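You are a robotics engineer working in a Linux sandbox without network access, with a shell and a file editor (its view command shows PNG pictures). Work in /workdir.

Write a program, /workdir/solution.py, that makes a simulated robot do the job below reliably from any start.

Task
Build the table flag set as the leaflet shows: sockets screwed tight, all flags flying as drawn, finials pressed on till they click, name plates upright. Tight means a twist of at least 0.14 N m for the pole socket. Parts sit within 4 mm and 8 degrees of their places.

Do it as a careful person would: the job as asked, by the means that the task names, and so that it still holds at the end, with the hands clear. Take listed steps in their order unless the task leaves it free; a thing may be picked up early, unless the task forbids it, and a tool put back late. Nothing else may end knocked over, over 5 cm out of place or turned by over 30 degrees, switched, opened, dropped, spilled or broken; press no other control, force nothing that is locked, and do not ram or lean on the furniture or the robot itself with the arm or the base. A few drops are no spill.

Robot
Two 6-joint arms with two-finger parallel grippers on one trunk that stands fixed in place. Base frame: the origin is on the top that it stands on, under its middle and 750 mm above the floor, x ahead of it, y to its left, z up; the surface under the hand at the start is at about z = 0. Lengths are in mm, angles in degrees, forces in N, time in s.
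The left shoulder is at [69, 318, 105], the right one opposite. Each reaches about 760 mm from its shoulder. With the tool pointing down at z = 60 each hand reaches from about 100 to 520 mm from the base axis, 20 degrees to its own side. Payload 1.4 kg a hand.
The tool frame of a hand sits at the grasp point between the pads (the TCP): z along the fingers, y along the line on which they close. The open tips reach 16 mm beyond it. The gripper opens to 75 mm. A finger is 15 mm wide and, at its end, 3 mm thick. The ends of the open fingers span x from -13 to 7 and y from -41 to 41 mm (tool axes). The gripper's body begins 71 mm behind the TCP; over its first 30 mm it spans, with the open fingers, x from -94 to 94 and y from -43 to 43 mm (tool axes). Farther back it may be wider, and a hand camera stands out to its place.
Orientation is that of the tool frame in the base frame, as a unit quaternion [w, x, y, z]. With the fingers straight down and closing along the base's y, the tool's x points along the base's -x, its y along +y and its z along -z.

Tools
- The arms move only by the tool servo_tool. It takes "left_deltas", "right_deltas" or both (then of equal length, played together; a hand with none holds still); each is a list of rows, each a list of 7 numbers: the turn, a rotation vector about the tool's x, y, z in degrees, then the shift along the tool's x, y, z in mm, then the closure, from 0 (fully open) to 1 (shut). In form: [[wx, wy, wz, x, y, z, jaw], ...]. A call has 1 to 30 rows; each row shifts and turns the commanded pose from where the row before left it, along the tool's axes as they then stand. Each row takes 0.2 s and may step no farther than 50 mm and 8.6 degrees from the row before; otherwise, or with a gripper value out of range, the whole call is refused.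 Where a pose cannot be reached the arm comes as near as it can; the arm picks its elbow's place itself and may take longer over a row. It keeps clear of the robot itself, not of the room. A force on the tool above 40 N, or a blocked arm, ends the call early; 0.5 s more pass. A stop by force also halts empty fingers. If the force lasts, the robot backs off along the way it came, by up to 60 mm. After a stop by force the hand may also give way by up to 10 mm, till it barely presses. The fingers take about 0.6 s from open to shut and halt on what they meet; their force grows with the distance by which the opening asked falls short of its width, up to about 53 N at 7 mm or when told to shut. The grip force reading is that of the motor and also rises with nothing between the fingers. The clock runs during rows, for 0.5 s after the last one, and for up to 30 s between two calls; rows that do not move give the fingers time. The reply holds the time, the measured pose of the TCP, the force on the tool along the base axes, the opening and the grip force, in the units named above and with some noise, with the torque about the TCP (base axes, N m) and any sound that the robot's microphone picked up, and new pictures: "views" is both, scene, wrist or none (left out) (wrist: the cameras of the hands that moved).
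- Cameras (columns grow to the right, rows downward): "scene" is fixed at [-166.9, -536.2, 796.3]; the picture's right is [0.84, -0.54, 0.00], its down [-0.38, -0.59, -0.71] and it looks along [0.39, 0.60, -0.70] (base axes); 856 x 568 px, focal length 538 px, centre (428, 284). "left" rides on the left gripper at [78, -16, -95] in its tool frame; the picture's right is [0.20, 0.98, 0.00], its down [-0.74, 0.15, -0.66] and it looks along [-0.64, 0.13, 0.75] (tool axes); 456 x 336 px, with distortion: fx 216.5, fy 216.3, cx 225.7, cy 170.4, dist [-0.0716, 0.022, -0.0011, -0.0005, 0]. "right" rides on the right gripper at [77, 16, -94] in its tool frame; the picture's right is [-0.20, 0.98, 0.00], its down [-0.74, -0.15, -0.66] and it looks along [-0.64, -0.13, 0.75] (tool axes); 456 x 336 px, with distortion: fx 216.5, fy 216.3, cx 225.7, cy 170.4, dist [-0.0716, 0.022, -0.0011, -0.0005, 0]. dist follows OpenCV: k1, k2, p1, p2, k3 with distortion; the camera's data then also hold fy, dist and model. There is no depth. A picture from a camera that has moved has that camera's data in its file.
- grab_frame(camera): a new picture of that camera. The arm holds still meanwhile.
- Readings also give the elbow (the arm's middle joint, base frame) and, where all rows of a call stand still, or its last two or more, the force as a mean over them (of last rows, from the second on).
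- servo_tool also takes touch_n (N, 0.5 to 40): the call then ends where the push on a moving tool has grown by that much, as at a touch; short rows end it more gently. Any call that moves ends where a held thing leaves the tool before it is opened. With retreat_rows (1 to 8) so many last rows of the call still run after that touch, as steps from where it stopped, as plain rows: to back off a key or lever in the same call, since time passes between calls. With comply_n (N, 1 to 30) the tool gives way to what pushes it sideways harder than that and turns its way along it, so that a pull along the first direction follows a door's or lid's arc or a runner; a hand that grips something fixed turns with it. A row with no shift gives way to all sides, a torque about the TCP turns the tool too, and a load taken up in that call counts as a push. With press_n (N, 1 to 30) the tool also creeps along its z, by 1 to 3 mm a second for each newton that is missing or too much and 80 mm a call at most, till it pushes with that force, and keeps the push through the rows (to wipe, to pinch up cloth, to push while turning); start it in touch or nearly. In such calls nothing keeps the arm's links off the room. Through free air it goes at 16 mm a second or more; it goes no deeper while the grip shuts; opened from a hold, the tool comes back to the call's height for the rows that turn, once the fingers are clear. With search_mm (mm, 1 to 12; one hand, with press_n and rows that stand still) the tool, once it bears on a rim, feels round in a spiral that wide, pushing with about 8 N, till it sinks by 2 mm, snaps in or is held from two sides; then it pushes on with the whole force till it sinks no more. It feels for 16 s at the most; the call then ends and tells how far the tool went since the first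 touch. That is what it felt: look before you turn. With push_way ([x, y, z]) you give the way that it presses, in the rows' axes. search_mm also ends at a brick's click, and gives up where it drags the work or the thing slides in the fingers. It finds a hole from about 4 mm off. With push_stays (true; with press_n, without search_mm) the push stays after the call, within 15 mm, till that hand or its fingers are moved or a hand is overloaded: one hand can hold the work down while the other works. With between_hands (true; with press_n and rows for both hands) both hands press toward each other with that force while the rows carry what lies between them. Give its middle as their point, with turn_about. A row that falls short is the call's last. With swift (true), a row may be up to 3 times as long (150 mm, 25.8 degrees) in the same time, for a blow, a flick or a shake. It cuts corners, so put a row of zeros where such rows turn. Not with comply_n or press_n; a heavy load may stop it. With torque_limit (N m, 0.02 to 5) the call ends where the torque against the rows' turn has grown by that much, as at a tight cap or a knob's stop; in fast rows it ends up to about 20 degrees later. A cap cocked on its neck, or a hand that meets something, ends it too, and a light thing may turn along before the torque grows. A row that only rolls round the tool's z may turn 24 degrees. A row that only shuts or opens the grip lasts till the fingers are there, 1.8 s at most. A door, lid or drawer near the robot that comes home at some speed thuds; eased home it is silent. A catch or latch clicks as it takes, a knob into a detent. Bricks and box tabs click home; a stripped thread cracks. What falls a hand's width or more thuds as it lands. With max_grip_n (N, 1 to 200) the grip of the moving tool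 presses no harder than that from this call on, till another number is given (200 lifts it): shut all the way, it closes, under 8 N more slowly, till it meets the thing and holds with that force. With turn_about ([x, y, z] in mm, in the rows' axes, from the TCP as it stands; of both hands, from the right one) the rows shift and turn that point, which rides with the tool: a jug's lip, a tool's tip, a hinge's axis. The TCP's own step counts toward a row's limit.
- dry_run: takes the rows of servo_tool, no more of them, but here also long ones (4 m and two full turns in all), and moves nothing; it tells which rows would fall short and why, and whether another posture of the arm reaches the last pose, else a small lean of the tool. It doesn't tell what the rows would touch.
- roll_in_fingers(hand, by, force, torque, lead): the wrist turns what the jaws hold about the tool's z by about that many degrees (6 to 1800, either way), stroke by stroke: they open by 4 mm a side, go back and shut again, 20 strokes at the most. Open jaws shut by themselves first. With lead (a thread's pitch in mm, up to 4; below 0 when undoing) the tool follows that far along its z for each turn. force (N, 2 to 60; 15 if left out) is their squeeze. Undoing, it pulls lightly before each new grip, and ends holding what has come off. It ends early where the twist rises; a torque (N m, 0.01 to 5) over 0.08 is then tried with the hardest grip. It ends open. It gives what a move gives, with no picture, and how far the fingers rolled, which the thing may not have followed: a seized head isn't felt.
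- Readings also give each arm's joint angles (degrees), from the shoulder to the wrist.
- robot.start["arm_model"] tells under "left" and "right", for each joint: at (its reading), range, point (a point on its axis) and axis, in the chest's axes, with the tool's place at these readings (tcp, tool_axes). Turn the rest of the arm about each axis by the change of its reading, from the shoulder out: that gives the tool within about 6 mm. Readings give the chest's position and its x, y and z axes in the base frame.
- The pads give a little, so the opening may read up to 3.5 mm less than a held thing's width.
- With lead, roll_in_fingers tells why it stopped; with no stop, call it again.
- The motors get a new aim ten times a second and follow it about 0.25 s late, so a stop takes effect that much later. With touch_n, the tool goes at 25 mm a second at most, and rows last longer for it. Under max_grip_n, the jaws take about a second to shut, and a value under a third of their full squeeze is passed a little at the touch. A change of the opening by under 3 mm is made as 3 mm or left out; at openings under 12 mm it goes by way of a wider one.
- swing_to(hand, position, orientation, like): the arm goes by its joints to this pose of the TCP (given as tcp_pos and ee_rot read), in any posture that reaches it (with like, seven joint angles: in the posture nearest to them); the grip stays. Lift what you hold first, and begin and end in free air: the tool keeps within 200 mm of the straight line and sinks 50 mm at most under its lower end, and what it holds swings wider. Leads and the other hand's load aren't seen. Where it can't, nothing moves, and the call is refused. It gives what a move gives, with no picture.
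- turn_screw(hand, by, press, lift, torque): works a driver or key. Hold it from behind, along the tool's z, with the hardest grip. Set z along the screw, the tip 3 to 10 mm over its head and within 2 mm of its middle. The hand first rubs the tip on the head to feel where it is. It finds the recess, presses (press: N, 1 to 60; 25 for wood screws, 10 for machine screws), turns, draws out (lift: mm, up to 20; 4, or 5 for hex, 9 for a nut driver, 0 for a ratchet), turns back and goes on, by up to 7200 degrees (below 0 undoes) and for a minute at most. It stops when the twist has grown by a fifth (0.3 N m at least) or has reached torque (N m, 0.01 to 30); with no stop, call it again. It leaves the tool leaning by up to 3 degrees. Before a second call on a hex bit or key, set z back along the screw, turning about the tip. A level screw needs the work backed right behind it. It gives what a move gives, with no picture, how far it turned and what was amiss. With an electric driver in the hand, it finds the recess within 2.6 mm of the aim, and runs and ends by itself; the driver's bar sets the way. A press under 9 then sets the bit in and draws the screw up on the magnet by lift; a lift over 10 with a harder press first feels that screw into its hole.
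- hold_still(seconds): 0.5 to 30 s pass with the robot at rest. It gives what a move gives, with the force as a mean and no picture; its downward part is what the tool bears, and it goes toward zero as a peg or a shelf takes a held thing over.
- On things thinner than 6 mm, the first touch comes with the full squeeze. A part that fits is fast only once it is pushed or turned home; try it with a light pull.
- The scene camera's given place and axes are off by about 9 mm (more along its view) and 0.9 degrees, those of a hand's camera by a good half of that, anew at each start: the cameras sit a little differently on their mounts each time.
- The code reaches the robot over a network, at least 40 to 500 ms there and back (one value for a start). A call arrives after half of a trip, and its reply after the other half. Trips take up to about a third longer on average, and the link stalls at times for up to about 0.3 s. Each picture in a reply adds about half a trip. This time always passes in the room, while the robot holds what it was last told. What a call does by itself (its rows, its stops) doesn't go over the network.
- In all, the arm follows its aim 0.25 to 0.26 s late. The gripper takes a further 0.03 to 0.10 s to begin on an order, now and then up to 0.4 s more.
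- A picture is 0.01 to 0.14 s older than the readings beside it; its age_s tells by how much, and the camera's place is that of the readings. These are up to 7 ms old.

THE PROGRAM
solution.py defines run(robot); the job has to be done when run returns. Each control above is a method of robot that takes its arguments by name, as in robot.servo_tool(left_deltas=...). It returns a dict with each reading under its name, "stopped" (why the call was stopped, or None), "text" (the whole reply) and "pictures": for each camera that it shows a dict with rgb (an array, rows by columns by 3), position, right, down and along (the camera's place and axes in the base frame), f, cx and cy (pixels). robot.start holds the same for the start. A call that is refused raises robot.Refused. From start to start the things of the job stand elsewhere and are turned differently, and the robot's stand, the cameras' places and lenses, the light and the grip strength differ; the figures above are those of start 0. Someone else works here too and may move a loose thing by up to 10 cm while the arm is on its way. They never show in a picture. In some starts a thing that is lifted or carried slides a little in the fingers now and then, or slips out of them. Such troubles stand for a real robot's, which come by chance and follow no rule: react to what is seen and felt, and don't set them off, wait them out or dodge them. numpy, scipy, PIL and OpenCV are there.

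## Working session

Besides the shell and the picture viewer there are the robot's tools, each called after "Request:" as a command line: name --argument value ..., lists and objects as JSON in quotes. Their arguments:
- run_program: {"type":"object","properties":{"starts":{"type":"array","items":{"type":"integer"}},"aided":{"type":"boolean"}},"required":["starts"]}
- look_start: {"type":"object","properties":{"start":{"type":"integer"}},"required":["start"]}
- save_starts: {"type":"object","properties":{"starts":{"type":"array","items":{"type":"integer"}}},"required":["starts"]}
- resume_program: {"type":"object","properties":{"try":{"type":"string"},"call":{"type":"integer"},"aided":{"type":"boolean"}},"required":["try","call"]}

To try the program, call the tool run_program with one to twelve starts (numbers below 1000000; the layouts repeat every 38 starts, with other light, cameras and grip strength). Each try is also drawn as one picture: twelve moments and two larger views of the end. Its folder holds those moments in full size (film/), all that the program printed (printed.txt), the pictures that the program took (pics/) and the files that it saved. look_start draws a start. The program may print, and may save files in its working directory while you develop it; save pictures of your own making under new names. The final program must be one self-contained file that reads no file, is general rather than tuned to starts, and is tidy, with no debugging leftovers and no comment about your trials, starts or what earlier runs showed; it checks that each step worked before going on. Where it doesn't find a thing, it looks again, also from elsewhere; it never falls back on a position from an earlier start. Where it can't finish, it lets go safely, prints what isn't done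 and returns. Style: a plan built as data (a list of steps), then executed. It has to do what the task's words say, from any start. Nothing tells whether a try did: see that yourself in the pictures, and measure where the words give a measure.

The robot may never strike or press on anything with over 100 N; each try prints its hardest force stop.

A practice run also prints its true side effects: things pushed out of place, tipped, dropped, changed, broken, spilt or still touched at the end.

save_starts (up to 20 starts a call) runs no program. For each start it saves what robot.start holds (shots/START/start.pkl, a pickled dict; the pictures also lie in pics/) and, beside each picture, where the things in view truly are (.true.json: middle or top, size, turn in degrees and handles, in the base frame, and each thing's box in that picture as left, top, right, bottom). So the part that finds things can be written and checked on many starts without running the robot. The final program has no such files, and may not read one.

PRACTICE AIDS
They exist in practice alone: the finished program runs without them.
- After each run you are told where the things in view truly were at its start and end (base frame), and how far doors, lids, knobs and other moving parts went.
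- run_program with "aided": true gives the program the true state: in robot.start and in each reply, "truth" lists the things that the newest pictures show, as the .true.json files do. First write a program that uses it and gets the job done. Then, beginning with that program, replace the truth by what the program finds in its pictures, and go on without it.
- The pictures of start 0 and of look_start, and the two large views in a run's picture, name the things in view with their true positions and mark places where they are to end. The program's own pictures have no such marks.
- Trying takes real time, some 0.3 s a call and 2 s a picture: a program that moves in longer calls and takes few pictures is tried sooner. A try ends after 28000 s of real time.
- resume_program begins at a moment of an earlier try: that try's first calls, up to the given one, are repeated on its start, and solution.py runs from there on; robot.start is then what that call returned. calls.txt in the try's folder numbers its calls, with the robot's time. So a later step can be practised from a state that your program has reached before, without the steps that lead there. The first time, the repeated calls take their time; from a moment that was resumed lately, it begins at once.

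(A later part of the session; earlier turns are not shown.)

```bash
cd /workdir && cat src/j_moves.py src/s_plan.py src/r_plates.py
```

```text
# ---------------------------------------------------------------- choosing how to hold and move a part

APPROACH = 40.0  # the straight last stretch to a grip, along the fingers
NEEDED = 4.0  # the least room for the hand at its work; the fingertips may come nearer


class Grips:
    """The ways to hold a kind of part: the tool's poses in the part's frame, and what each costs.

    In the given frame, the pads meet the part at (x, 0, height), depth beyond the TCP, and the tool leans by tilt
    from z toward a heading. The fingers are sent press farther, till they touch what the part lies on; a part that
    rolls may turn round its z as they shut."""

    def __init__(self, kind, width, opening, force, cost, xs, heights, headings, tilts, depths, frame=np.eye(4), press=0.0, rolls=False):
        self.kind, self.width, self.opening, self.force, self.press, self.rolls = kind, width, opening, force, press, rolls
        x, height, tilt, depth = grid(xs, heights, tilts, depths)
        self.tools, self.costs, free = np.zeros((0, 4, 4)), np.zeros(0), None
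        for towards in headings:
            tools = frame @ shift(x, 0, height) @ turn(Z, towards) @ turn(Y, 180 - tilt) @ shift(0.3 * (TIP - depth), 0, -depth)
            if free is None or abs(kind.size[X] - kind.size[Y]) > 1:
                free = self.fitting(tools)
            self.tools = np.concatenate([self.tools, tools[free]])
            self.costs = np.concatenate([self.costs, (cost(x, height, tilt, depth) + np.zeros(len(x)))[free]])

    def fitting(self, tools):
        """At which of the tool poses nothing but the pads meets the part."""
        part, free = Thing(self.kind, np.eye(4)), np.ones(len(tools), bool)
        for gap, back in ((self.width, 0), (self.opening, 0), (self.opening, 12), (self.opening, 30)):
            balls = moved_balls(tools[free] @ shift(z=-back), gripper_balls(1, gap))
            room = part.distance(balls[..., :3].reshape(-1, 3)).reshape(balls.shape[:2]) - balls[..., 3]
            free[free] = (room.min(1) > -0.45) & (room[:, 2 * len(FINGER_BALLS):].min(1) > 5)
        return free

    def priced(self, costs):
        """The same grips at other costs."""
        grips = copy.copy(self)
        grips.costs = costs
        return grips


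def both_ways(angles):
    return np.outer((1, -1), angles).ravel()


def overhang(tilt, depth):
    """How far a fingertip reaches past the middle of a rod that crosses the pad at that tilt and depth."""
    return (TIP - depth) * np.abs(np.sin(np.radians(tilt))) + 5.7 * np.abs(np.cos(np.radians(tilt)))


@dataclass
class Move:
    cost: float
    arm: Arm
    grips: Grips
    grasp: np.ndarray
    goal: np.ndarray
    resting: np.ndarray = None  # how the thing will lie, if the goal is only a stop on the table


def work_hand(arm, opening):
    """The gripper's balls as it opens for a grip, shrunk toward the tips by what these may come nearer."""
    balls = gripper_balls(arm.side, opening)
    balls[:, 3] -= np.interp(balls[:, 2], (-30, 5), (0, NEEDED - 0.3))
    return balls


def reach_costs(arm, tools, rise):
    """What it costs to come near the joints' limits at these tool poses, on the way in and above them."""
    postures = arm.solve(np.array([tools, tools @ shift(z=-APPROACH), shift(z=rise) @ tools]))
    leeway, elbow = arm.leeway(postures).min(0), np.nan_to_num(postures[..., 2]).min(0)
    return np.where((leeway > 2.5) & (elbow > 37), 2 * ramp(leeway, 16, 2) ** 2 + 5 * ramp(elbow, 70, 37) ** 2, np.inf)


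def push_costs(arm, tools, force):
    """What it costs in the wrist's strain to push down with a force at these tool poses."""
    postures = np.nan_to_num(arm.solve(tools))
    strain = arm.push_offset(postures, force)
    return np.where(arm.leeway(postures + strain) > 0, (np.abs(strain).max(-1) / 20) ** 2, np.inf)


def room_costs(space, tools, rise):
    """What it costs to come near the things round about at these tool poses, on the way in and above them."""
    costs = np.zeros(len(tools))
    for T in (tools, tools @ shift(z=-APPROACH / 2), tools @ shift(z=-APPROACH), shift(z=rise / 2) @ tools, shift(z=rise) @ tools):
        alive = np.flatnonzero(np.isfinite(costs))
        if len(alive):
            room = space.clearance(np.nan_to_num(space.arm.solve(T[alive])))
            costs[alive] = np.maximum(costs[alive], np.where(room > 1.5, 3 * ramp(room, 16, NEEDED) ** 2 + 6 * ramp(room, NEEDED, 1.5), np.inf))
    return costs


def above_table(tools, hand):
    return (tools[:, 2, :3] @ hand[:, :3].T + tools[:, 2, 3:] - hand[:, 3]).min(1) > NEEDED - 1


def likeness_to(tools, earlier):
    """For each pose of the tool, to how many of some earlier ones it comes near."""
    return sum(np.exp(-length(tools[:, :3, 3] - tool[:3, 3]) / 40 - length(tools[:, :3, Z] - tool[:3, Z]) / 0.5) for tool in earlier)


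def pick_options(cell, arm, thing, grips, rise, skip=()):
    """The grips, cheapest first, by which an arm can take a thing and lift it by rise, with their costs."""
    sunk = -gap_to_things(moved_balls(thing.pose, np.pad(thing.kind.corners, ((0, 0), (0, 1)))), cell.all(POLE_BOARD, FLAG_BOARD, LEADS))
    tools, hand = shift(z=np.clip(sunk, 0, 3)) @ thing.pose @ grips.tools, work_hand(arm, grips.opening)
    alive = np.flatnonzero((np.abs(tools[:, 2, Y]) < 0.55) & (tools[:, 2, Z] < 0.2) & above_table(tools, hand))
    costs = grips.costs[alive] + reach_costs(arm, tools[alive], rise) + 8 * tools[alive, 2, Y] ** 2
    costs += 7 * likeness_to(tools[alive], thing.missed)
    alive, costs = cheap_first(alive, costs, 900)
    alive, costs = cheap_first(alive, costs + room_costs(cell.space(arm, hand, [thing, *skip]), tools[alive], rise), 400)
    return grips.tools[alive], costs


def cheapest_move(cell, arm, thing, grips, grasps, costs, goals, goal_costs, rise, skip=(), force=0):
    """The best pair of one of the grasps and one of the goals, where the thing comes down from rise above it."""
    if not len(grasps) or not len(goals):
        return None
    goal, grasp = grid(np.arange(len(goals)), np.arange(len(grasps)))
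    totals = costs[grasp] + (goal_costs + np.zeros(len(goals)))[goal]
    order, space, best = np.argsort(totals, kind="stable"), cell.space(arm, work_hand(arm, grips.opening), [thing, *skip]), None
    for pairs in np.array_split(order, len(order) // 3000 + 1):
        if best is not None and totals[pairs[0]] > best.cost - 0.3:
            break
        pairs = pairs[above_table(goals[goal[pairs]] @ grasps[grasp[pairs]], space.hand)]
        tools = goals[goal[pairs]] @ grasps[grasp[pairs]]
        sums = totals[pairs] + reach_costs(arm, tools, rise) + (push_costs(arm, tools, force) if force else 0) + 4 * likeness_to(tools, thing.failed)
        pairs, sums = cheap_first(pairs, sums, 600)
        for first in range(0, len(pairs), 100):
            if best is not None and sums[first] > best.cost - 0.3:
                break
            batch = pairs[first:first + 100]
            tools = goals[goal[batch]] @ grasps[grasp[batch]]
            full = sums[first:first + 100] + room_costs(space, tools, rise)
            if force:
                strained = arm.solve(tools) + arm.push_offset(arm.solve(tools), force)
                full[space.gaps(strained)[:, 1] < 0] = np.inf
            if full.min() < (np.inf if best is None else best.cost):
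                best = Move(full.min(), arm, grips, grasps[grasp[batch[full.argmin()]]], goals[goal[batch[full.argmin()]]])
    return best


def cheapest(moves):
    return min((move for move in moves if move is not None), key=lambda move: move.cost, default=None)


def all_round(at, step=15):
    """A pose, turned to every heading about its own z."""
    return at @ turn(Z, np.arange(0, 360, step))


def squared_up(T):
    """The pose of a round part, turned about its own z till its y is level and its x points down."""
    return T @ turn(Z, np.degrees(np.arctan2(-T[2, Y], -T[2, X])))


# ---------------------------------------------------------------- the plan

@dataclass(eq=False)
class Step:
    """One piece of the job, and the kind of part and the place that it is about.

    Stages come in the leaflet's order; within a stage, the order is free."""
    stage: int
    text: str
    action: callable
    kind: Kind = None
    place: int = None
    done: bool = False
    troubles: int = 0


def make_plan():
    places = list(enumerate(("China", "office", "Germany")))
    return [Step(0, "look round", survey),
            Step(1, "find the parts", take_stock),
            Step(2, "pull apart any flags that are stuck together", untangle_flags),
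            *(Step(3, f"screw the {name} socket tight", fit_socket, SOCKET, k) for k, name in places),
            *(Step(4, f"stand the {name} pole in its socket", place_pole, POLE, k) for k, name in places),
            *(Step(5, f"fly the {name} flag", fit_flag, FLAGS[k], k) for k, name in places[::-1]),
            *(Step(6, f"press on the {name} finial", press_finial, FINIAL, k) for k, name in places),
            *(Step(7, f"stand the {kind.name} in its slot", stand_plate, kind, k) for k, kind in enumerate(PLATES)),
            Step(8, "check that all flags still fly as drawn", check_flags)]


MOST_TROUBLES = 6


def attempt(robot, text, action, *arguments):
    """Does something, and tells whether it worked."""
    try:
        action(*arguments)
        return True
    except (Trouble, robot.Refused, ArithmeticError, LookupError, ValueError) as trouble:
        print(f"{text}: {trouble}")
        return False


def back_off(cell, arm):
    """Takes a hand out of its work, the way it came, and sees what it still holds."""
    tight = cell.space(arm).clearance(arm.joints)[0] < 8
    if arm.held is not None and gripping(arm):
        if tight:
            arm.glide(shift(z=np.clip(arm.arrived[2, 3] - arm.tool[2, 3], 12, 100)) @ arm.tool, 4)
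    elif tight:
        if arm.held is None and arm.opening == 0 and arm.width > 3:
            let_go(arm)
        withdraw(arm, 30)
    if arm.held is not None:
        check_grip(arm)


def recover(cell, afresh):
    """Gets ready for another try after trouble; to begin afresh, the hands put down what they hold."""
    cell.busy, cell.zones = None, []
    for arm in cell.arms:
        attempt(cell.robot, "back off", back_off, cell, arm)
    for thing in list(cell.lost):
        seats = [place for place, part in cell.mounted.items() if part is thing]
        attempt(cell.robot, f"find the {thing.kind.name}", *((check_seat, cell, *seats[0]) if seats else (find_again, cell, thing)))
    cell.lost.clear()
    for arm in cell.arms:
        if arm.held is not None and afresh(arm.held):
            attempt(cell.robot, "put the part down", put_away, cell, arm)


def open_steps(cell, steps):
    """The steps still to do, the next one first. A part that has left its seat opens its step again."""
    held = [arm.held.kind for arm in cell.arms if arm.held]
    return sorted((step for step in steps if not step.done or step.kind and (step.kind, step.place) not in cell.mounted),
                  key=lambda step: (step.stage, step.kind not in held, step.troubles))


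def carry_out(cell, steps):
    while (step := next(iter(open_steps(cell, steps)), None)) and step.troubles < MOST_TROUBLES:
        cell.troubles = step.troubles
        step.done = attempt(cell.robot, step.text, step.action, cell, *[step.place] * bool(step.kind))
        if not step.done:
            step.troubles += 1
            recover(cell, lambda part: step.troubles % 2 == 0 and part.kind in (SOCKET, FINIAL, *FLAGS))


def clear_hands(cell):
    recover(cell, lambda part: True)
    for arm in cell.arms:
        attempt(cell.robot, "park", cell.park, arm)


def run(robot):
    cell, steps = Cell(robot), make_plan()
    carry_out(cell, steps)
    clear_hands(cell)
    left = [step.text for step in open_steps(cell, steps)]
    print("not done: " + "; ".join(left) if left else "the flag set is built")


# ---------------------------------------------------------------- name plates

PLATE_GRIPS = Grips(PLATES[0], 3.8, 18, 45, lambda x, height, tilt, depth: (x / 25) ** 2 + (tilt / 50) ** 2,
                    (-28, -14, 0, 14, 28), [27], (0, 180), np.arange(-80, 81, 10), [8])
EDGE_GRIPS = Grips(PLATES[0], 34.2, 48, 30,
                   lambda x, height, tilt, depth: np.where(height * tilt > 0, 8, np.inf)
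                   + ((abs(height) - 28) / 8) ** 2 + abs(abs(tilt) - 90) / 7 + (depth - 13.6) / 2,
                   [0], both_ways((21, 27, 33)), (0, 180), both_ways(range(76, 105, 7)), (13.6, 14.4, 15.2),
                   shift(z=17.1) @ turn(X, 90) @ turn(Y, 90), press=2.5)
PLATE_SEATED = 22.0
PLATE_END = 45.0
DIP, PROUD = 7.0, 5.3  # degrees: a plate's first corner goes ahead; its other corner rests on the slot's end
LETTERING = 20.2  # the height of its middle line
TIPS_HEIGHT = SLOT_TOP + 10  # where the fingertips are on a plate that stands in its slot
SLIDING = ((0.8, 1, DIP), (1.5, 1, DIP))  # newtons down, share of the push toward the slot's end, dip and yaw
LEVELLING = ((2.5, 0.6, 4), (3, 0.6, 1), (4, 0.4, -1, 2), (4, 0.3, -1, -2), (7, 0, 0))


def plate_errand(cell, plate, k):
    back, half_turn = grid((0, 2, 4), (0, 180))
    goals = seat(cell, SLOTS[k], SLOT_TOP) @ turn(X, back) @ shift(z=PLATE_SEATED - SLOT_TOP) @ turn(Z, half_turn)

    def move(arm, grips, grasps, costs):
        if grips is EDGE_GRIPS:
            return any_grip(arm, grips, grasps, costs)
        return cheapest_move(cell, arm, plate, grips, grasps, costs, goals, (back / 6) ** 2, LIFT)

    return Errand(plate, (PLATE_GRIPS, EDGE_GRIPS), LIFT, move, [(plate.kind.rests[0], [0])])


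def fetch_plate(cell, k):
    """Gets a name plate into a fit grip. One that lies flat is lifted by its edges, and the other hand takes it by its faces."""
    plate = cell.all(PLATES[k])[0]
    errand = plate_errand(cell, plate, k)
    if not next_move(cell, errand, plate, 0):
        fly_flag(cell, 2 * k, 15, 50)  # its cloth may be in the hand's way; the last step swings it home
    move = fetch(cell, plate.kind, plate_errand, k)
    if move.grips is PLATE_GRIPS:
        return move
    meet(cell, move.arm, Errand(plate, [PLATE_GRIPS], 0, lambda *option: errand.move(*option) or any_grip(*option[:3], option[3] + 10)))
    hand_over(cell, move.arm)
    return fetch_plate(cell, k)


def dipped(level, end, along, dip, yaw=0):
    """A plate's level pose, shifted toward one of its ends (1 or -1) and turned round its corner there."""
    return level @ shift(end * (PLATE_END + along)) @ turn(Z, yaw) @ turn(Y, end * dip) @ shift(-end * PLATE_END)


def level_plate(arm, level, end, force):
    """Slides the dipped corner of the held plate against the slot's end and lets the other one down; tells whether the hand got down."""
    def corner():
        return carry(inverse(level) @ arm.held.pose, [(end * PLATE_END, 0, 0)])[0]

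    level = level @ shift(y=corner()[Y])
    push(arm, 0, dipped(level, end, 0, DIP) @ arm.grasp)
    print("    slid", force, corner())
    for stage in SLIDING + LEVELLING:
        down, share, *angles = stage
        if stage in SLIDING + LEVELLING[:1]:
            reached = end * corner()[X] - PLATE_END
        load = share * force * end * level[:3, X] - down * UP
        push(arm, length(load), dipped(level, end, reached, *angles) @ arm.grasp, unit(load), max_grip_n=20)
        print("    pushed to", stage, corner() - (end * PLATE_END, 0, 0), offset(level, arm.held.pose)[3:], arm.width)
    proud = (arm.tool - level @ arm.grasp)[Z, 3]
    push(arm, 0)
    return proud < 3


def lettering(plate, view):
    """How the lettering of a plate runs in a view: its dip toward the plate's x, how much too high it seems, and how clear it is."""
    x, z = np.meshgrid(np.arange(-42, 42.1, 0.5), np.arange(8, 38.1, 0.5))
    face = np.copysign(2, carry(inverse(plate.pose), [view.camera[:3, 3]])[0, Y])
    pixels = view.pixels(carry(plate.pose, np.dstack([x, np.full_like(x, face), z]).reshape(-1, 3))).reshape(*x.shape, 2)
    light = np.float32(np.log(sample(view.rgb, pixels).mean(-1) + 10))
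    ink = cv2.morphologyEx(light, cv2.MORPH_BLACKHAT, np.ones((1, 9))).clip(0, 0.4) * (cv2.erode(sample(view.open, pixels), np.ones((5, 9))) > 250)
    dips, heights = grid(np.arange(-9, 9.1, 0.5), np.arange(15, 29.1, 0.25))
    scores = np.array([(np.interp(np.abs(z - height + np.radians(dip) * x), (3, 7.5, 10, 12), (1, -1, -1, 0)) * ink).mean()
                       for dip, height in zip(dips, heights)])
    return dips[scores.argmax()], heights[scores.argmax()] - LETTERING, 100 * scores.max()


def plate_stance(cell, plate):
    """Reads a plate in its slot from the side. Gives the end that is lower and the sense of its lean (1, -1 or 0 each), or None if it isn't there."""
    point, views, readings = plate.middle(), [], np.zeros((0, 3))
    for _ in range(4):
        views.append(cell.look_at(point, 180, skip=[plate], apart_from=views, along=plate.pose[:3, Y], elevation=33))
        base = sight_stand(cell, cell.base, views[-1:], point)
        view = views[-1].moved(cell.base.pose @ inverse(base.pose), 0.4) if base.support > 0.6 else views[-1]
        eye, (dip, rise, clearness) = unit(view.camera[:3, 3] - point) @ plate.pose[:3, :3], lettering(plate, view)
        aside = -rise * eye[Y] / max(eye[Z], 0.55 * abs(eye[Y])) * (base.support > 0.6)
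        print("    lettering", dip, rise, clearness, "aside", aside, "way", eye, view is views[-1])
        if clearness > 0.6:
            readings = np.vstack([readings, (clearness, dip, aside)])
        if readings[:, 0].sum() > 1.6:
            dip, aside = np.average(readings[:, 1:], 0, readings[:, 0])
            return (np.sign(dip), 0) if abs(dip) > 3.2 else (0, -np.sign(aside) * (abs(aside) > 2.3))
    return None


def stand_plate(cell, k):
    """Stands a name plate in its slot, one corner first. If it then isn't level and upright, it is taken again and set right."""
    if (PLATES[k], k) in cell.mounted:
        return check_seat(cell, PLATES[k], k)
    move = fetch_plate(cell, k)
    arm, plate, level = move.arm, move.arm.held, inverse(cell.base.pose) @ move.goal
    end = np.sign((arm.grasp @ arm.build.camera)[X, 3])
    move.goal = dipped(move.goal, end, -8, DIP)
    Insertion(cell, move, cell.base, SLOT_TOP - PLATE_SEATED, (5, 1.3), 6).run()
    let_go_at = 0.35 * np.degrees(level[Z, Y])  # the hand leans away from the flags, but a plate that is left so may tip
    for count in range(4):
        got_down = any(level_plate(arm, cell.base.pose @ level, end, force) for force in (1.6 + 0.3 * count, 2.6))
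        seated = arm.tool
        push(arm, 0, plate.pose @ turn(X, let_go_at - np.degrees(plate.pose[Z, Y])) @ arm.grasp)
        let_go(arm)
        plate.pose, cell.mounted[plate.kind, k] = seat(cell, SLOTS[k], PLATE_SEATED) @ turn(Z, 180 * (level[X, X] < 0)), plate
        arm.glide(seated @ shift(z=-APPROACH), 8)
        sight_base(cell, [arm.look()], plate.middle())
        seated, stance = inverse(cell.base.pose) @ seated, plate_stance(cell, plate)
        if stance is None and (got_down or count):
            return check_seat(cell, plate.kind, k)
        lower_end, leaning = stance or (end, 0)
        if not lower_end and (not leaning or count > 1):
            return
        del cell.mounted[plate.kind, k]
        tips = moved_balls(seated, SHUT_FINGERS)
        seated = shift(z=TIPS_HEIGHT + 4 * abs(lower_end) - (tips[:, Z] - tips[:, 3]).min()) @ seated
        cell.go(arm, arm.postures(cell.base.pose @ seated @ shift(z=-APPROACH)), 26)
        sight_base(cell, [arm.look()], plate.middle())
        plate.pose = dipped(cell.base.pose @ level, lower_end, 0, PROUD)
        take_hold(arm, plate, Move(0, arm, PLATE_GRIPS, inverse(plate.pose) @ cell.base.pose @ seated, plate.pose))
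        let_go_at, end = let_go_at - 2 * leaning, lower_end or end
    raise Trouble(f"the {plate.kind.name} doesn't go down into its slot")
```

```bash
cd /workdir && cat src/l_handling.py
```

```text
# ---------------------------------------------------------------- finding a part again

def look_round(cell, point, distance, count, views=(), skip=(), **options):
    """The given views of a point and so many more, each from another side. Loose parts that seem to hide it may have moved."""
    views = list(views)
    for _ in range(count):
        try:
            views.append(cell.look_at(point, distance, skip, views, **options))
        except Unseen:
            views.append(cell.look_at(point + 40 * UP, distance + 30, [*skip, *cell.loose(*PARTS)], views, **options))
    return views


def alike(one, other, kind):
    """Whether two poses of a kind of thing are about the same."""
    axis = [kind.middle, kind.middle + (0, 0, 15), kind.middle + (15 * (kind.size[X] > kind.size[Y] + 1), 0, 0)]
    return length(carry(one, axis) - carry(other, axis)).max() < 6


def carrier(cell, thing):
    """The board that a thing stands or lies on, if any."""
    feet = carry(thing.pose, thing.kind.corners)
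    return next((board for board in cell.all(POLE_BOARD, FLAG_BOARD) if board is not thing and board.distance(feet).min() < 3), None)


def in_rack(cell, plate, views):
    """A name plate fitted as it may stand in its rack, level or with one end up on the rim; then set upright, as the pads will set it."""
    level, others = cell.all(FLAG_BOARD)[0].pose @ shift(*RACKS[PLATES.index(plate.kind)], BOARD_TOP), cell.others(plate)
    stances = [(0, 0), *itertools.product((-6, 6), (-7, 0, 7))]
    fits = [fit_thing(plate.kind, level @ shift(z=0.78 * abs(dip)) @ turn(Y, dip) @ turn(X, leaning), views, others, (3, 3, 0.3, 0.3, 0.3, 2))
            for dip, leaning in stances]
    best, (_, leaning) = max(zip(fits, stances), key=lambda choice: np.nan_to_num(choice[0].support) + 0.12 * (choice[0] is fits[0]))
    best.pose = best.pose @ shift(z=10) @ turn(X, -leaning) @ shift(z=-10)
    return best


def locate(cell, thing):
    """Finds a thing afresh from near, and gives the views. If it is not where it was, the hands look ever farther round."""
    kind, others, board = thing.kind, cell.others(thing), carrier(cell, thing)
    for _ in range(3):
        spot, views, reach = thing.middle(), [], 10 + 0.4 * kind.size.max()
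        for count in (2, 1, 1):
            views = look_round(cell, spot, 150 + 0.4 * kind.size.max(), count, views, skip=[thing])
            known = in_rack(cell, thing, views) if kind in PLATES and board and board.kind is FLAG_BOARD else None
            if known is None or lean(thing.pose) > 30 and not known.support > 0.8:
                known = fit_thing(kind, thing.pose, views, others)
            racked = kind in (POLE, *PLATES) and known.support > 0.6
            found = [known] + ([] if racked else search(kind, views, spot - reach, spot + reach, others))
            if not any(seen.support > 0.75 for seen in found):
                found += second_opinions(max(found, key=Thing.merit), views, others)
            best = max(found, key=lambda seen: seen.merit() + 0.06 * (seen is known))
            print(f"    {kind.name} scores {best.score:.2f} {best.support:.2f} (known {known.score:.2f} {known.support:.2f}), {length(best.middle() - spot):.1f} mm from where it was, lean {lean(best.pose):.0f}")
            if best.score < 0.2 or best.support > 0.7 and (len(views) > 2 or best.score > SURE and alike(best.pose, thing.pose, kind)):
                break
        board_moved = board and not known.support > 0.75 and not in_place(cell, board, views, spot)
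        needed = 0.8 if kind is POLE and lean(best.pose) > 45 and not alike(best.pose, thing.pose, kind) else 0.6
        if (best.score > 0.6 * SURE and kind.colours or best.support > needed) and length(best.middle() - spot) < 2 * reach and not board_moved:
            reversed_pole = kind is POLE and best.pose[:3, Z] @ thing.pose[:3, Z] < -0.5
            thing.pose, thing.score = best.pose @ (END_FOR_END if reversed_pole else np.eye(4)), best.score
            thing.has_lain |= 45 < lean(thing.pose) < 135
            if kind is FLAGS[0]:
                thing.pose = stars_up(thing, [view.without(cell.all(*FLAGS[1:])) for view in views])
            if kind in PLATES and lean(thing.pose) > 30:
                thing.pose = lettering_up(thing, views)
            return views
        print(f"the {kind.name} is not where it was")
        if board_moved or board and not kind.colours:
            find_again(cell, board)
            board = None
            continue
        cell.views = look_round(cell, spot, 290, 2)
        found = search(kind, cell.views + views, spot - 170, spot + 170, others)
        if not found or found[0].score < 0.6 * SURE:
            cell.things = others
            try:
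                found = find_for_sure(cell, kind, 1, *TABLE)
            finally:
                cell.things = others + [thing]
        thing.pose, cell.views = found[0].pose, []
    raise Trouble(f"the {kind.name} doesn't show clearly")


def move_along(cell, stand, to):
    """Sets the base or a board to a new pose, with all that is on it."""
    change = twist(untwist(to @ inverse(stand.pose)))
    load = cell.mounted.values() if stand is cell.base else [thing for thing in cell.loose(*PARTS) if carrier(cell, thing) is stand]
    for thing in (stand, *load):
        thing.pose = change @ thing.pose


def find_again(cell, stand):
    """Looks for the base or a board that has been moved; a board is taken to have turned the least that its outline allows."""
    known = stand.pose
    try:
        locate(cell, stand)
    finally:
        found, stand.pose = stand.pose, known
    half_turn = 180 * (stand is not cell.base and abs(wrap(heading(found) - heading(known))) > 90)
    move_along(cell, stand, found @ turn(Z, half_turn))


def sight_stand(cell, stand, views, point):
    """The base or a board as the views show it near a point."""
    def fitted(aside):
        return fit_thing(stand.kind, shift(*stand.pose[:2, 3]) @ turn(Z, heading(stand.pose)) @ shift(*aside), views, cell.others(stand),
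                         (3, 3, 0.8, 0.15, 0.15, 0.6), (6, 4, 3, 2), carry(inverse(stand.pose), [point])[0])

    seen = fitted((0, 0))
    if seen.support < 0.75:
        other = max(map(fitted, ((-7, 0), (7, 0), (-15, 0), (15, 0), (0, -7), (0, 7))), key=lambda seen: np.nan_to_num(seen.support))
        seen = other if other.support > seen.support + 0.1 else seen
    print(f"    {stand.kind.name} seen {seen.score:.2f} {seen.support:.2f}", carry(seen.pose @ inverse(stand.pose), [point])[0] - point, offset(seen.pose, stand.pose)[3:])
    return seen


def in_place(cell, stand, views, point):
    seen = sight_stand(cell, stand, views, point)
    return seen.support > 0.5 and length(carry(seen.pose @ inverse(stand.pose), [point])[0] - point) < 6


def confirm(cell, thing, view, views):
    """Checks in a new view that a thing is still where the older views showed it, and refines its pose."""
    slack, others = (1.5, 1.5, 1.5, 3, 3, 3), cell.others(thing)
    seen = fit_thing(thing.kind, thing.pose, [view], others, slack, (4, 3, 2))
    if seen.support < (0.3 if cell.troubles else 0.42) and seen.score < 0.8 * min(thing.score, SURE):
        raise Trouble(f"the {thing.kind.name} has moved ({seen.score:.2f} {seen.support:.2f})")
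    thing.pose = fit_thing(thing.kind, thing.pose, [view, *views], others, slack, (3, 2, 2)).pose
    print(f"    confirmed {seen.score:.2f} {seen.support:.2f}", offset(thing.pose, seen.pose))


# ---------------------------------------------------------------- taking and setting down

def empty(arm):
    """Whether the fingers are shut on nothing. They may stop as far apart as cloth is thick, but then they don't squeeze."""
    return arm.width < 1.2 and (arm.grips.width > 2 or arm.width < 0.25 or arm.squeeze < 2.5)


def gripping(arm):
    return arm.grips.width - 4.5 < arm.width < arm.grips.width + 2.5 and not empty(arm)


def check_grip(arm):
    """Looks how the held thing sits between the pads, and gives the picture."""
    view, thing = arm.look().moved(np.eye(4), 0.05), arm.held
    if empty(arm):
        fall = min(fallen.middle()[Z] for fallen in arm.load()) - 12
        for fallen in arm.load():
            fallen.pose = shift(z=-fall) @ fallen.pose
        arm.held = None
        raise Trouble(f"the {thing.kind.name} is not between the fingers")
    if thing.kind is not POLE and not arm.riders:  # the camera looks along a pole, and can't tell how it leans
        fit_grasp(arm, [view])
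    return view


def likely_turns(kind, start, views, angles):
    """The two turns of a pose about its own z, well apart, that go best with the colours in the views."""
    poses = start @ turn(Z, angles)
    scores = agreement(kind, poses, views)
    return [poses[scores.argmax()], poses[np.where(np.abs(wrap(angles - angles[scores.argmax()])) > 14, scores, -9).argmax()]]


def fit_grasp(arm, views):
    """Sets the held thing to where the views show it, and tells how well they do."""
    kind, before, rolls = arm.held.kind, inverse(arm.grasp), arm.grips.rolls
    frame = turn(Y, -np.degrees(np.arctan2(before[X, Z], before[Z, Z])))  # y along the closing line, z along the part
    pivot = carry(arm.grasp, [(-2, 0, 7)])[0] * (not rolls, not rolls, 1)
    views = [view.moved(frame @ inverse(arm.tool), view.sway) for view in views]

    def fitted(start, prior, loose=1.0, aside=np.zeros(6)):
        slack = np.array((1.2 * loose, 0.4, 1.2 * loose, 1, 2.5 * loose, 5 if rolls else 1))
        start = nudge(start @ shift(*pivot), aside) @ shift(*-pivot)
        return fit_outline(kind.drawn, start, views, slack, reaches=(4, 3, 2, 2), prior=prior, pivot=pivot)

    starts = [frame @ before]
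    if rolls:
        starts += likely_turns(kind, starts[0], views, np.arange(-60, 61, 3))
    prior = frame @ inverse(arm.taken)
    fits = [fitted(start, prior @ turn(Z, rolls * heading(inverse(prior) @ start))) for start in starts]
    best = max(fits, key=lambda fit: fit.support * ramp(fit.count, 0, fits[0].count + 1) + 0.03 * (fit is fits[0]))
    start = best.pose
    if best.support < 0.75:
        slides = np.concatenate([np.column_stack(grid((-4, 0, 4), [0], (-8, -4, 0, 4, 8), [0], (-10, 0, 10), [0])),
                                 np.column_stack(grid((-3, 3), [0], (-3, 3), [0],
                                                      range(30, 331, 25) if kind in (SOCKET, FINIAL) else (-28, 28), [0]))])
        slid = max((fitted(start, None, 2, slide) for slide in slides), key=lambda fit: fit.support * min(fit.count / max(best.count, 1), 1))
        if slid.support > best.support + 0.12:
            print(f"the {kind.name} has slid in the fingers ({best.support:.2f})")
            best, arm.taken = slid, inverse(slid.pose) @ frame
    print(f"    in hand: width {arm.width:.1f} support {best.support:.2f} n {best.count}", offset(best.pose @ shift(*pivot), frame @ before @ shift(*pivot)), best.spread)
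    arm.grasp = twist(untwist(inverse(best.pose) @ frame))
    arm.held.pose = arm.tool @ inverse(arm.grasp)
    return best.support


def side_views(cell, arm, earlier):
    """Pictures of the held part's foot from the other hand, placed by where they show this hand.

    One is enough if the last of the earlier views looks at the foot from the side, too."""
    part, views = arm.held, []
    foot, hand = part.pose[:3, 3], gripper_pieces(arm.tool, arm.width)
    solids = [Solid(carry(T, solid.corners), solid.colour) for solid, T in hand + [(solid, part.pose) for solid in part.kind.drawn]]
    slanting = earlier[-1].shows([foot - 10 * UP]) > 0.5 and unit(earlier[-1].camera[:3, 3] - foot)[Z] < 0.8
    cell.busy = arm
    try:
        for _ in range(3):
            view = cell.look_at(foot, 165, skip=[part], square_to=foot - (earlier + views)[-1].camera[:3, 3], elevation=25)
            fit = fit_outline(solids, best_shift(solids, np.eye(4), [view], 10), [view], (3, 3, 3, 0.05, 0.05, 0.05), reaches=(4, 3, 2), pivot=foot)
            print(f"    side view {fit.support:.2f} n {fit.count}", fit.pose[:3, 3], "way", unit(view.camera[:3, 3] - foot))
            views += [view.moved(inverse(fit.pose), 0.4).behind(arm)] * (fit.support > 0.4)
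            if len(views) + slanting >= 2:
                break
    except Trouble as trouble:
        print(trouble)
    try:
        cell.park(cell.other(arm))
    finally:
        cell.busy = None
    return views


def close_on(arm, thing, grips, grasp):
    """Shuts the fingers on a thing that lies about as planned between them; the pads bring it into their middle."""
    arm.set_opening(0, max_grip_n=grips.force)
    arm.grips = grips
    if not gripping(arm):
        width = arm.width
        arm.set_opening(grips.opening)
        raise Trouble(f"the fingers missed the {thing.kind.name} and shut to {width:.0f} mm")
    arm.held, arm.riders, arm.grasp = thing, {}, grasp @ twist(untwist(inverse(thing.pose @ grasp) @ arm.tool) * (1, 0, 1, 0, 1, 0))
    arm.taken = arm.grasp


def let_go(arm):
    arm.held = None
    arm.set_opening(arm.grips.opening)


def withdraw(arm, by=APPROACH):
    """Draws the hand back along its fingers, as far as its joints allow."""
    tools = arm.tool @ shift(z=np.linspace(0, -by, 9))
    arm.glide(tools[np.cumprod(arm.leeway(arm.solve(tools[1:])) > 0).sum()], 8)


def take_hold(arm, thing, move):
    """Goes the last stretch to a thing, and shuts the fingers on it."""
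    tool = thing.pose @ move.grasp
    arm.glide(tool @ shift(z=-19), 8)
    arm.line_up(tool @ shift(z=-10), tool[:3, Z], 1.1)
    arm.glide(tool @ shift(z=move.grips.press), 4)
    print("    pick miss", offset(arm.tool, tool))
    if length(offset(arm.tool, tool)[3:]) > 2.2 or length(offset(arm.tool, tool)[:3]) > 9:
        raise Trouble(f"the hand doesn't get square to the {thing.kind.name}")
    close_on(arm, thing, move.grips, move.grasp)


def pick(cell, thing, move, views, rise):
    """Takes a thing and lifts it; if its board comes up with it, both are set back."""
    arm, board = move.arm, carrier(cell, thing)
    thing.missed += (thing.pose @ move.grasp,)
    cell.go(arm, arm.solve(thing.pose @ move.grasp @ shift(z=-APPROACH)), move.grips.opening)
    view = arm.look()
    confirm(cell, thing, view, views)
    before = board and sight_stand(cell, board, [view], thing.middle())
    take_hold(arm, thing, move)
    taken = arm.tool
    arm.glide(shift(z=rise) @ taken, 8)
    view = check_grip(arm)
    if before and before.support > 0.6:
        after = sight_stand(cell, board, [view], taken[:3, 3])
        if after.support < 0.6 * before.support:
            arm.glide(taken, 4)
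            let_go(arm)
            cell.lost.add(board)
            raise Trouble(f"the {thing.kind.name} sticks in its {board.kind.name}")
        dragged = after.pose @ inverse(before.pose)
        if after.support > 0.6 and length((dragged @ taken - taken)[:2, 3]) > 3.5:
            move_along(cell, board, dragged @ board.pose)
    thing.missed = thing.missed[:-1]


def set_down(cell, move, rise):
< truncated lines 285-331 >
...first pose of a path, pushes along it, and leaves upward."""
    arm.glide(tools[0], 6)
    arm.follow(arm.postures(tools[1:]))
    print("    pushed", offset(arm.tool, tools[-1]))
    arm.glide(shift(*(6 * unit(tools[-2, :3, 3] - tools[-1, :3, 3]) + 2 * UP)) @ arm.tool, 4)
    arm.glide(shift(z=POKE_RISE) @ arm.tool, 8)
    withdraw(arm, 22)


def best_shove(cell, errand):
    """An arm, a path of its tool and the way that a thing then goes, for a push to where it is easier to take.

    A flag that stands on its head is pushed near its top, to tip it over."""
    thing, others, choices = errand.thing, cell.others(errand.thing), []
    body = carry(thing.pose, thing.kind.solids[0].corners)
    middle, top, height = body.mean(0), body[:, Z].max(), np.ptp(body[:, Z])
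    tipped = thing.kind in FLAGS and lean(thing.pose) > 135
    dips = (12,) if tipped else (height - 3.5, height - 7, height - 10.5)
    points = np.pad(np.concatenate([thing.kind.corners, thing.kind.balls[:, :3]]), ((0, 0), (0, 1)))
    for face in turn(Z, np.arange(0, 360, 20)):
        way = face[:3, Y]
        slides = pose(position=np.outer(np.linspace(0, SHOVE, 8), way))
        gaps = gap_to_things(moved_balls(shift(z=3) @ slides @ thing.pose, points), others)
        if gaps.min() < min(gaps[0], 1) - 0.7 or tipped and abs(way @ thing.pose[:3, Y]) < 0.9:
            continue
        behind, found = ((middle - body) @ way).max(), []
        faces = shift(*middle[:2], top) @ face @ shift(y=np.array([-behind - 4, SHOVE - height / 2]))
        for dip, arm in itertools.product(dips, cell.free_arms()):
            if dip > 1.5 and not any(np.isfinite(cost) for cost, *_ in found if dip < height - 4):
                paths = touching_poses(faces, POKES, dip)
                tips = moved_balls(paths, SHUT_FINGERS)
                paths = paths[(gap_to_things(tips, others).min(1) > 1.5) & (gap_to_things(tips[:, 0], [thing]) > 1)]
                found.append((*best_poke(cell.space(arm, work_hand(arm, 0), [thing]), paths, 300), dip, arm) if len(paths) else (np.inf,))
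        cost, *best = min(found, key=lambda choice: choice[0], default=(np.inf,))
        if np.isfinite(cost):
            posture, dip, arm = best
            shoved = Thing(thing.kind, slides[-1] @ thing.pose)
            room = min(other.distance(shoved.middle()[None] + 20 * UP)[0] for other in others if other.kind not in (SOCKET, FINIAL))
            cost += (min([14] + [costs.min() for *_, costs in holds(cell, errand, shoved)])
                     - min(room, 70) / 12 + (height - dip) / 4 + cell.rng.random())
            first, last = touching_poses(faces, posture[None], dip)[0]
            choices.append((cost, arm, nudge(first, offset(last, first) * np.r_[0, eased(14)][:, None]), slides[-1]))
            print("      shove", heading(face, Y), cost, arm.name, dip, room)
    return min(choices, key=lambda choice: choice[0])[1:] if choices else None


def shove(cell, errand, views):
    """Pushes a thing that no hand gets round to where there is more room; tells whether a finger got to it."""
    thing, choice = errand.thing, best_shove(cell, errand)
    if not choice:
        return False
    (arm, tools, slide), before = choice, thing.middle()
    print("    shove", arm.name, before, slide[:3, 3], 180 - lean(tools[0]))
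    cell.go(arm, arm.postures(shift(z=POKE_RISE) @ tools[0]), 0)
    confirm(cell, thing, arm.look(), views)
    tools = shift(*thing.middle() - before) @ tools
    arm.line_up(shift(z=14) @ tools[0], -UP, 1.5, 2)
    thing.pose, thing.missed = slide @ thing.pose, ()
    poke(arm, tools)
    return True


# ---------------------------------------------------------------- getting a part into the right grip

@dataclass
class Errand:
    """A thing that is to get to a goal.

    move(arm, grips, grasps, costs) gives the cheapest Move there, or None. rests are the ways to leave the thing
    on the table between two grips, from the last to the first: its pose, and the leans at which it may be let go."""
    thing: Thing
    grips: tuple
    rise: float
    move: callable
    rests: tuple = ()


LIFT, LOW_LIFT = 35.0, 20.0
STANDOFF = 95.0  # so far back from its grip, a hand is clear of what the other hand holds out
LYING_LEANS = (0, -11, 10, -22, 20)


def holds(cell, errand, thing):
    """The ways in which the thing is held or could be taken, as (arm, grips, grasps, costs)."""
    arm = cell.holder(thing)
    if arm:
        return [(arm, arm.grips, arm.grasp[None], np.zeros(1))]
    rise = errand.rise if thing is errand.thing else LIFT
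    options = [(arm, grips, *pick_options(cell, arm, thing, grips, rise, [errand.thing])) for arm in cell.arms for grips in errand.grips]
    return [option for option in options if len(option[2])]


def free_spots(cell, thing):
    """Places on the bare table for a thing, far apart, those with most room and nearest to the base first."""
    room = np.min([other.distance(cell.bare + 5 * UP) for other in cell.others(thing)], 0) - min(thing.kind.size.max() / 2, 50)
    worth = np.minimum(room, 55) - 0.06 * length(cell.bare - cell.base.middle()) - 0.12 * np.abs(cell.bare[:, X] - 290)
    worth[room < 10] = -np.inf
    while np.isfinite(worth.max()):
        spot = cell.bare[worth.argmax()]
        worth[length(cell.bare - spot) < 70] = -np.inf
        yield spot


def load_corners(arm):
    """The corners of all that a hand carries, in the frame of the thing that it grips."""
    return np.concatenate([carry(arm.grasp @ at, thing.kind.corners) for thing, at in arm.load().items()])


def resting_moves(cell, thing, options, rest, leans, drop=0.5):
    """Moves that leave a thing on the table in a certain way, at one free spot after the other."""
    is_round = abs(thing.kind.size[X] - thing.kind.size[Y]) < 1
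    upright = is_round and lean(rest) < 10
    spins = np.arange(0, 360, 15) if is_round and not upright and cell.holder(thing) else [0]
    corners = load_corners(cell.holder(thing)) if cell.holder(thing) else thing.kind.corners
    for spot in itertools.islice(free_spots(cell, thing), 8):
        for yaws in np.split(np.arange(0, 360, 15), 1 if upright else 4):
            yaw, tilt, spin = grid(yaws, leans, spins)
            goals = shift(*spot) @ turn(Z, yaw) @ turn(Y, tilt) @ rest @ turn(Z, spin)
            goals[:, 2, 3] += drop - carry(goals, corners)[..., 2].min(1)
            free = gap_to_things(moved_balls(shift(z=12) @ goals, thing.kind.balls), cell.others(thing)) > 9
            move = cheapest(cheapest_move(cell, arm, thing, grips, grasps, costs, goals[free], (tilt[free] / 12) ** 2, LIFT)
                            for arm, grips, grasps, costs in options)
            if move:
                move.resting = shift(*spot) @ turn(Z, yaw[np.abs(goals - move.goal).sum((1, 2)).argmin()]) @ rest
                move.resting[2, 3] -= carry(move.resting, corners)[:, Z].min()
                yield move


def next_move(cell, errand, thing, stops):
    """The first move of a cheap way to the goal with at most so many stops on the table, at the cost of the whole way."""
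    options = holds(cell, errand, thing)
    found = [cheapest(errand.move(*option) for option in options)]
    for later, (rest, leans) in enumerate(errand.rests[:stops] if options else ()):
        if any(found):
            break
        for move in itertools.islice(resting_moves(cell, errand.thing, options, rest, leans), 8):
            onward = next_move(cell, errand, Thing(thing.kind, move.resting), later)
            if onward:
                move.cost += onward.cost + 3
                found.append(move)
            if len(found) > (3 if thing is errand.thing else 1):
                break
    return cheapest(found)


def easiest(cell, errands):
    """Of the errands for parts that are all alike, the one whose part is in hand, or else the one that costs least."""
    def cost(errand):
        move = next_move(cell, errand, errand.thing, len(errand.rests))
        return (move.cost if move else 50) + 6 * errand.thing.tries

    errands = [errand for errand in errands if cell.holder(errand.thing)] or errands
    return min(errands, key=cost) if len(errands) > 1 else errands[0]


def any_grip(arm, grips, grasps, costs):
    """The move of an errand that has no goal but to get the thing into a hand."""
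    return Move(costs.min(), arm, grips, grasps[costs.argmin()], np.eye(4)) if len(costs) else None


def best_meeting(cell, giver, errand, away):
    """A posture in which an arm holds out a thing that it carries, and the other arm's move with it, which begins with a shift away."""
    thing, taker, count, found = errand.thing, cell.other(giver), 4000, []
    carried, tools = giver.load()[thing], pose(Rotation.random(count, cell.rng).as_matrix())
    tools[:, :3, 3] = cell.rng.uniform((200, -60, 140), (380, 60, 280), (count, 3)) - tools[:, :3, :3] @ carry(carried, [thing.kind.middle])[0]
    tools, costs = cheap_first(tools, reach_costs(giver, tools, 0) + 2 * giver.side * tools[:, Y, Z] + 2 * cell.rng.random(count), 300)
    for some in (tools, tools @ shift(z=-STANDOFF), tools @ carried @ shift(*-np.array(away)) @ inverse(carried)):
        costs[~(giver.leeway(giver.solve(some)) > 2) | (cell.space(giver).clearance(np.nan_to_num(giver.solve(some))) < 20)] = np.inf
    for tool, cost in zip(*cheap_first(tools, costs, 80)):
        for grips in errand.grips:
            space = cell.space(taker, gripper_balls(taker.side, grips.opening), giver.load(), giver.solve(tool))
            space.things += [Thing(other.kind, tool @ at) for other, at in giver.load().items() if other is not thing]
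            takes = tool @ carried @ np.array([grips.tools, grips.tools @ shift(z=APPROACH - STANDOFF), shift(*away) @ grips.tools])
            free, costs = cheap_first(np.arange(len(grips.tools)), grips.costs + sum(reach_costs(taker, some, 0) for some in takes), 100)
            for some in takes:
                free, costs = cheap_first(free, costs + room_costs(space, some[free], 0), 100)
            move = errand.move(taker, grips, grips.tools[free], cost + costs)
            found += [(giver.solve(tool), move)] * bool(move)
        if len(found) > 20:
            break
    if not found:
        raise Trouble(f"both hands don't get to the {thing.kind.name}")
    return min(found, key=lambda meeting: meeting[1].cost)


def meet(cell, giver, errand, away=(0, 0, 0)):
    """Has the other hand grip a thing that one hand carries; that one is then busy holding it still."""
    thing, (posture, move) = errand.thing, best_meeting(cell, giver, errand, away)
    print("    meet", giver.name, move.cost, move.grips.width, move.grasp[:3, 3])
    cell.go(giver, posture)
    check_grip(giver)
    cell.busy, taker = giver, move.arm
    views = [cell.look_at(thing.middle(), 190, skip=[thing], along=thing.pose[:3, Y] if giver.riders else None, elevation=35)]
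    views.append(cell.look_at(thing.middle(), 190, skip=[thing], apart_from=views, elevation=35))
    cell.go(taker, taker.postures(thing.pose @ move.grasp @ shift(z=-STANDOFF)), move.grips.opening)
    views = [view.behind(giver) for view in views + [taker.look()]]
    seen = max((fit_thing(thing.kind, start, views, cell.others(thing), (5, 5, 5, 4, 4, 4))
                for start in (thing.pose, best_shift(thing.kind.drawn, thing.pose, views, 14))), key=lambda seen: seen.score)
    print(f"    offered {seen.score:.2f} {seen.support:.2f}", offset(seen.pose, thing.pose))
    if seen.support > 0.5:
        thing.pose = seen.pose
    elif not giver.riders:
        raise Trouble(f"the {thing.kind.name} is not where the {giver.name} hand holds it out")
    take_hold(taker, thing, move)


def hand_over(cell, giver):
    """Of two hands that grip the same load, has the busy one let go and leave."""
    let_go(giver)
    withdraw(giver, STANDOFF)
    cell.busy = cell.other(giver)
    cell.park(giver)
    cell.busy = None
    check_grip(cell.other(giver))


def ready_pose(cell, thing):
    """The pose for which grips on a thing are planned: a round part is squared up, and a plate on the base tipped away from the flags."""
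    if thing.kind in PLATES and lean(thing.pose) < 25 and cell.base.distance(thing.pose[None, :3, 3])[0] < 5:
        return thing.pose @ turn(X, 5 * np.sign(thing.pose[:3, X] @ cell.base.pose[:3, X]) - np.degrees(thing.pose[Z, Y]))
    return squared_up(thing.pose) if thing.kind in (SOCKET, FINIAL, POLE) else thing.pose


def fetch(cell, kind, errand_for, k):
    """Gets a part of a kind into a hand, if need be by way of the table, so that it can go to place k; gives that move."""
    for arm in cell.arms:
        if arm.held is not None and arm.held.kind is not kind:
            put_away(cell, arm)
    errand = easiest(cell, [errand_for(cell, thing, k) for thing in cell.loose(kind)])
    thing = errand.thing
    thing.tries += 1
    helps = 0
    for _ in range(12):
        holder = cell.holder(thing)
        if not holder:
            views = locate(cell, thing)
            thing.pose = ready_pose(cell, thing)
        move = next_move(cell, errand, thing, len(errand.rests))
        if (not move or len(thing.missed) > 1) and not holder and helps < 5 and (kind in (SOCKET, FINIAL) or lean(thing.pose) > 45):
            helps += 1
            if shove(cell, errand, views) or lay_down_pole(cell, thing):
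                continue
        if not move:
            raise Trouble(f"no way is found to move the {kind.name}")
        print(f"    move: {move.arm.name} cost {move.cost:.1f} w {move.grips.width} grasp at", move.grasp[:3, 3], f"tilt {180 - lean(move.grasp):.0f} goal", move.goal[:3, 3], f"lean {lean(move.goal):.0f}")
        if not holder:
            pick(cell, thing, move, views, errand.rise)
        elif move.resting is None:
            return move
        else:
            set_down(cell, move, LIFT)
    raise Trouble(f"the {kind.name} can't be got into a fit grip")


def put_away(cell, arm):
    """Leaves what a hand holds on the table: in a way in which it rests, or else as it hangs from the fingers."""
    kind, options = arm.held.kind, [(arm, arm.grips, arm.grasp[None], np.zeros(1))]
    hanging = shift(z=10) @ pose((turn(Y, np.array([120, 240, 150, 210, 180])) @ inverse(arm.grasp))[:, :3, :3]) @ shift(*-kind.middle)
    drops, rests = (0.5, 5, 12), kind.rests[:0:-1] if kind is POLE else kind.rests[::-1]
    if arm.riders:  # things that are stuck together rest where their middle is lowest
        turns = pose(Rotation.random(1000, cell.rng).as_matrix()) @ shift(*-load_corners(arm).mean(0))
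        drops, rests = (2, 15, 28, 40), cheap_first(turns, -carry(turns, load_corners(arm))[..., Z].min(1), 6)[0]
    for drop, rest in (*itertools.product(drops, rests), *itertools.product((2, 15, 35), hanging)):
        for move in resting_moves(cell, arm.held, options, rest, LYING_LEANS, drop):
            return set_down(cell, move, LIFT)
    raise Trouble(f"there is no place to leave the {kind.name}")
```

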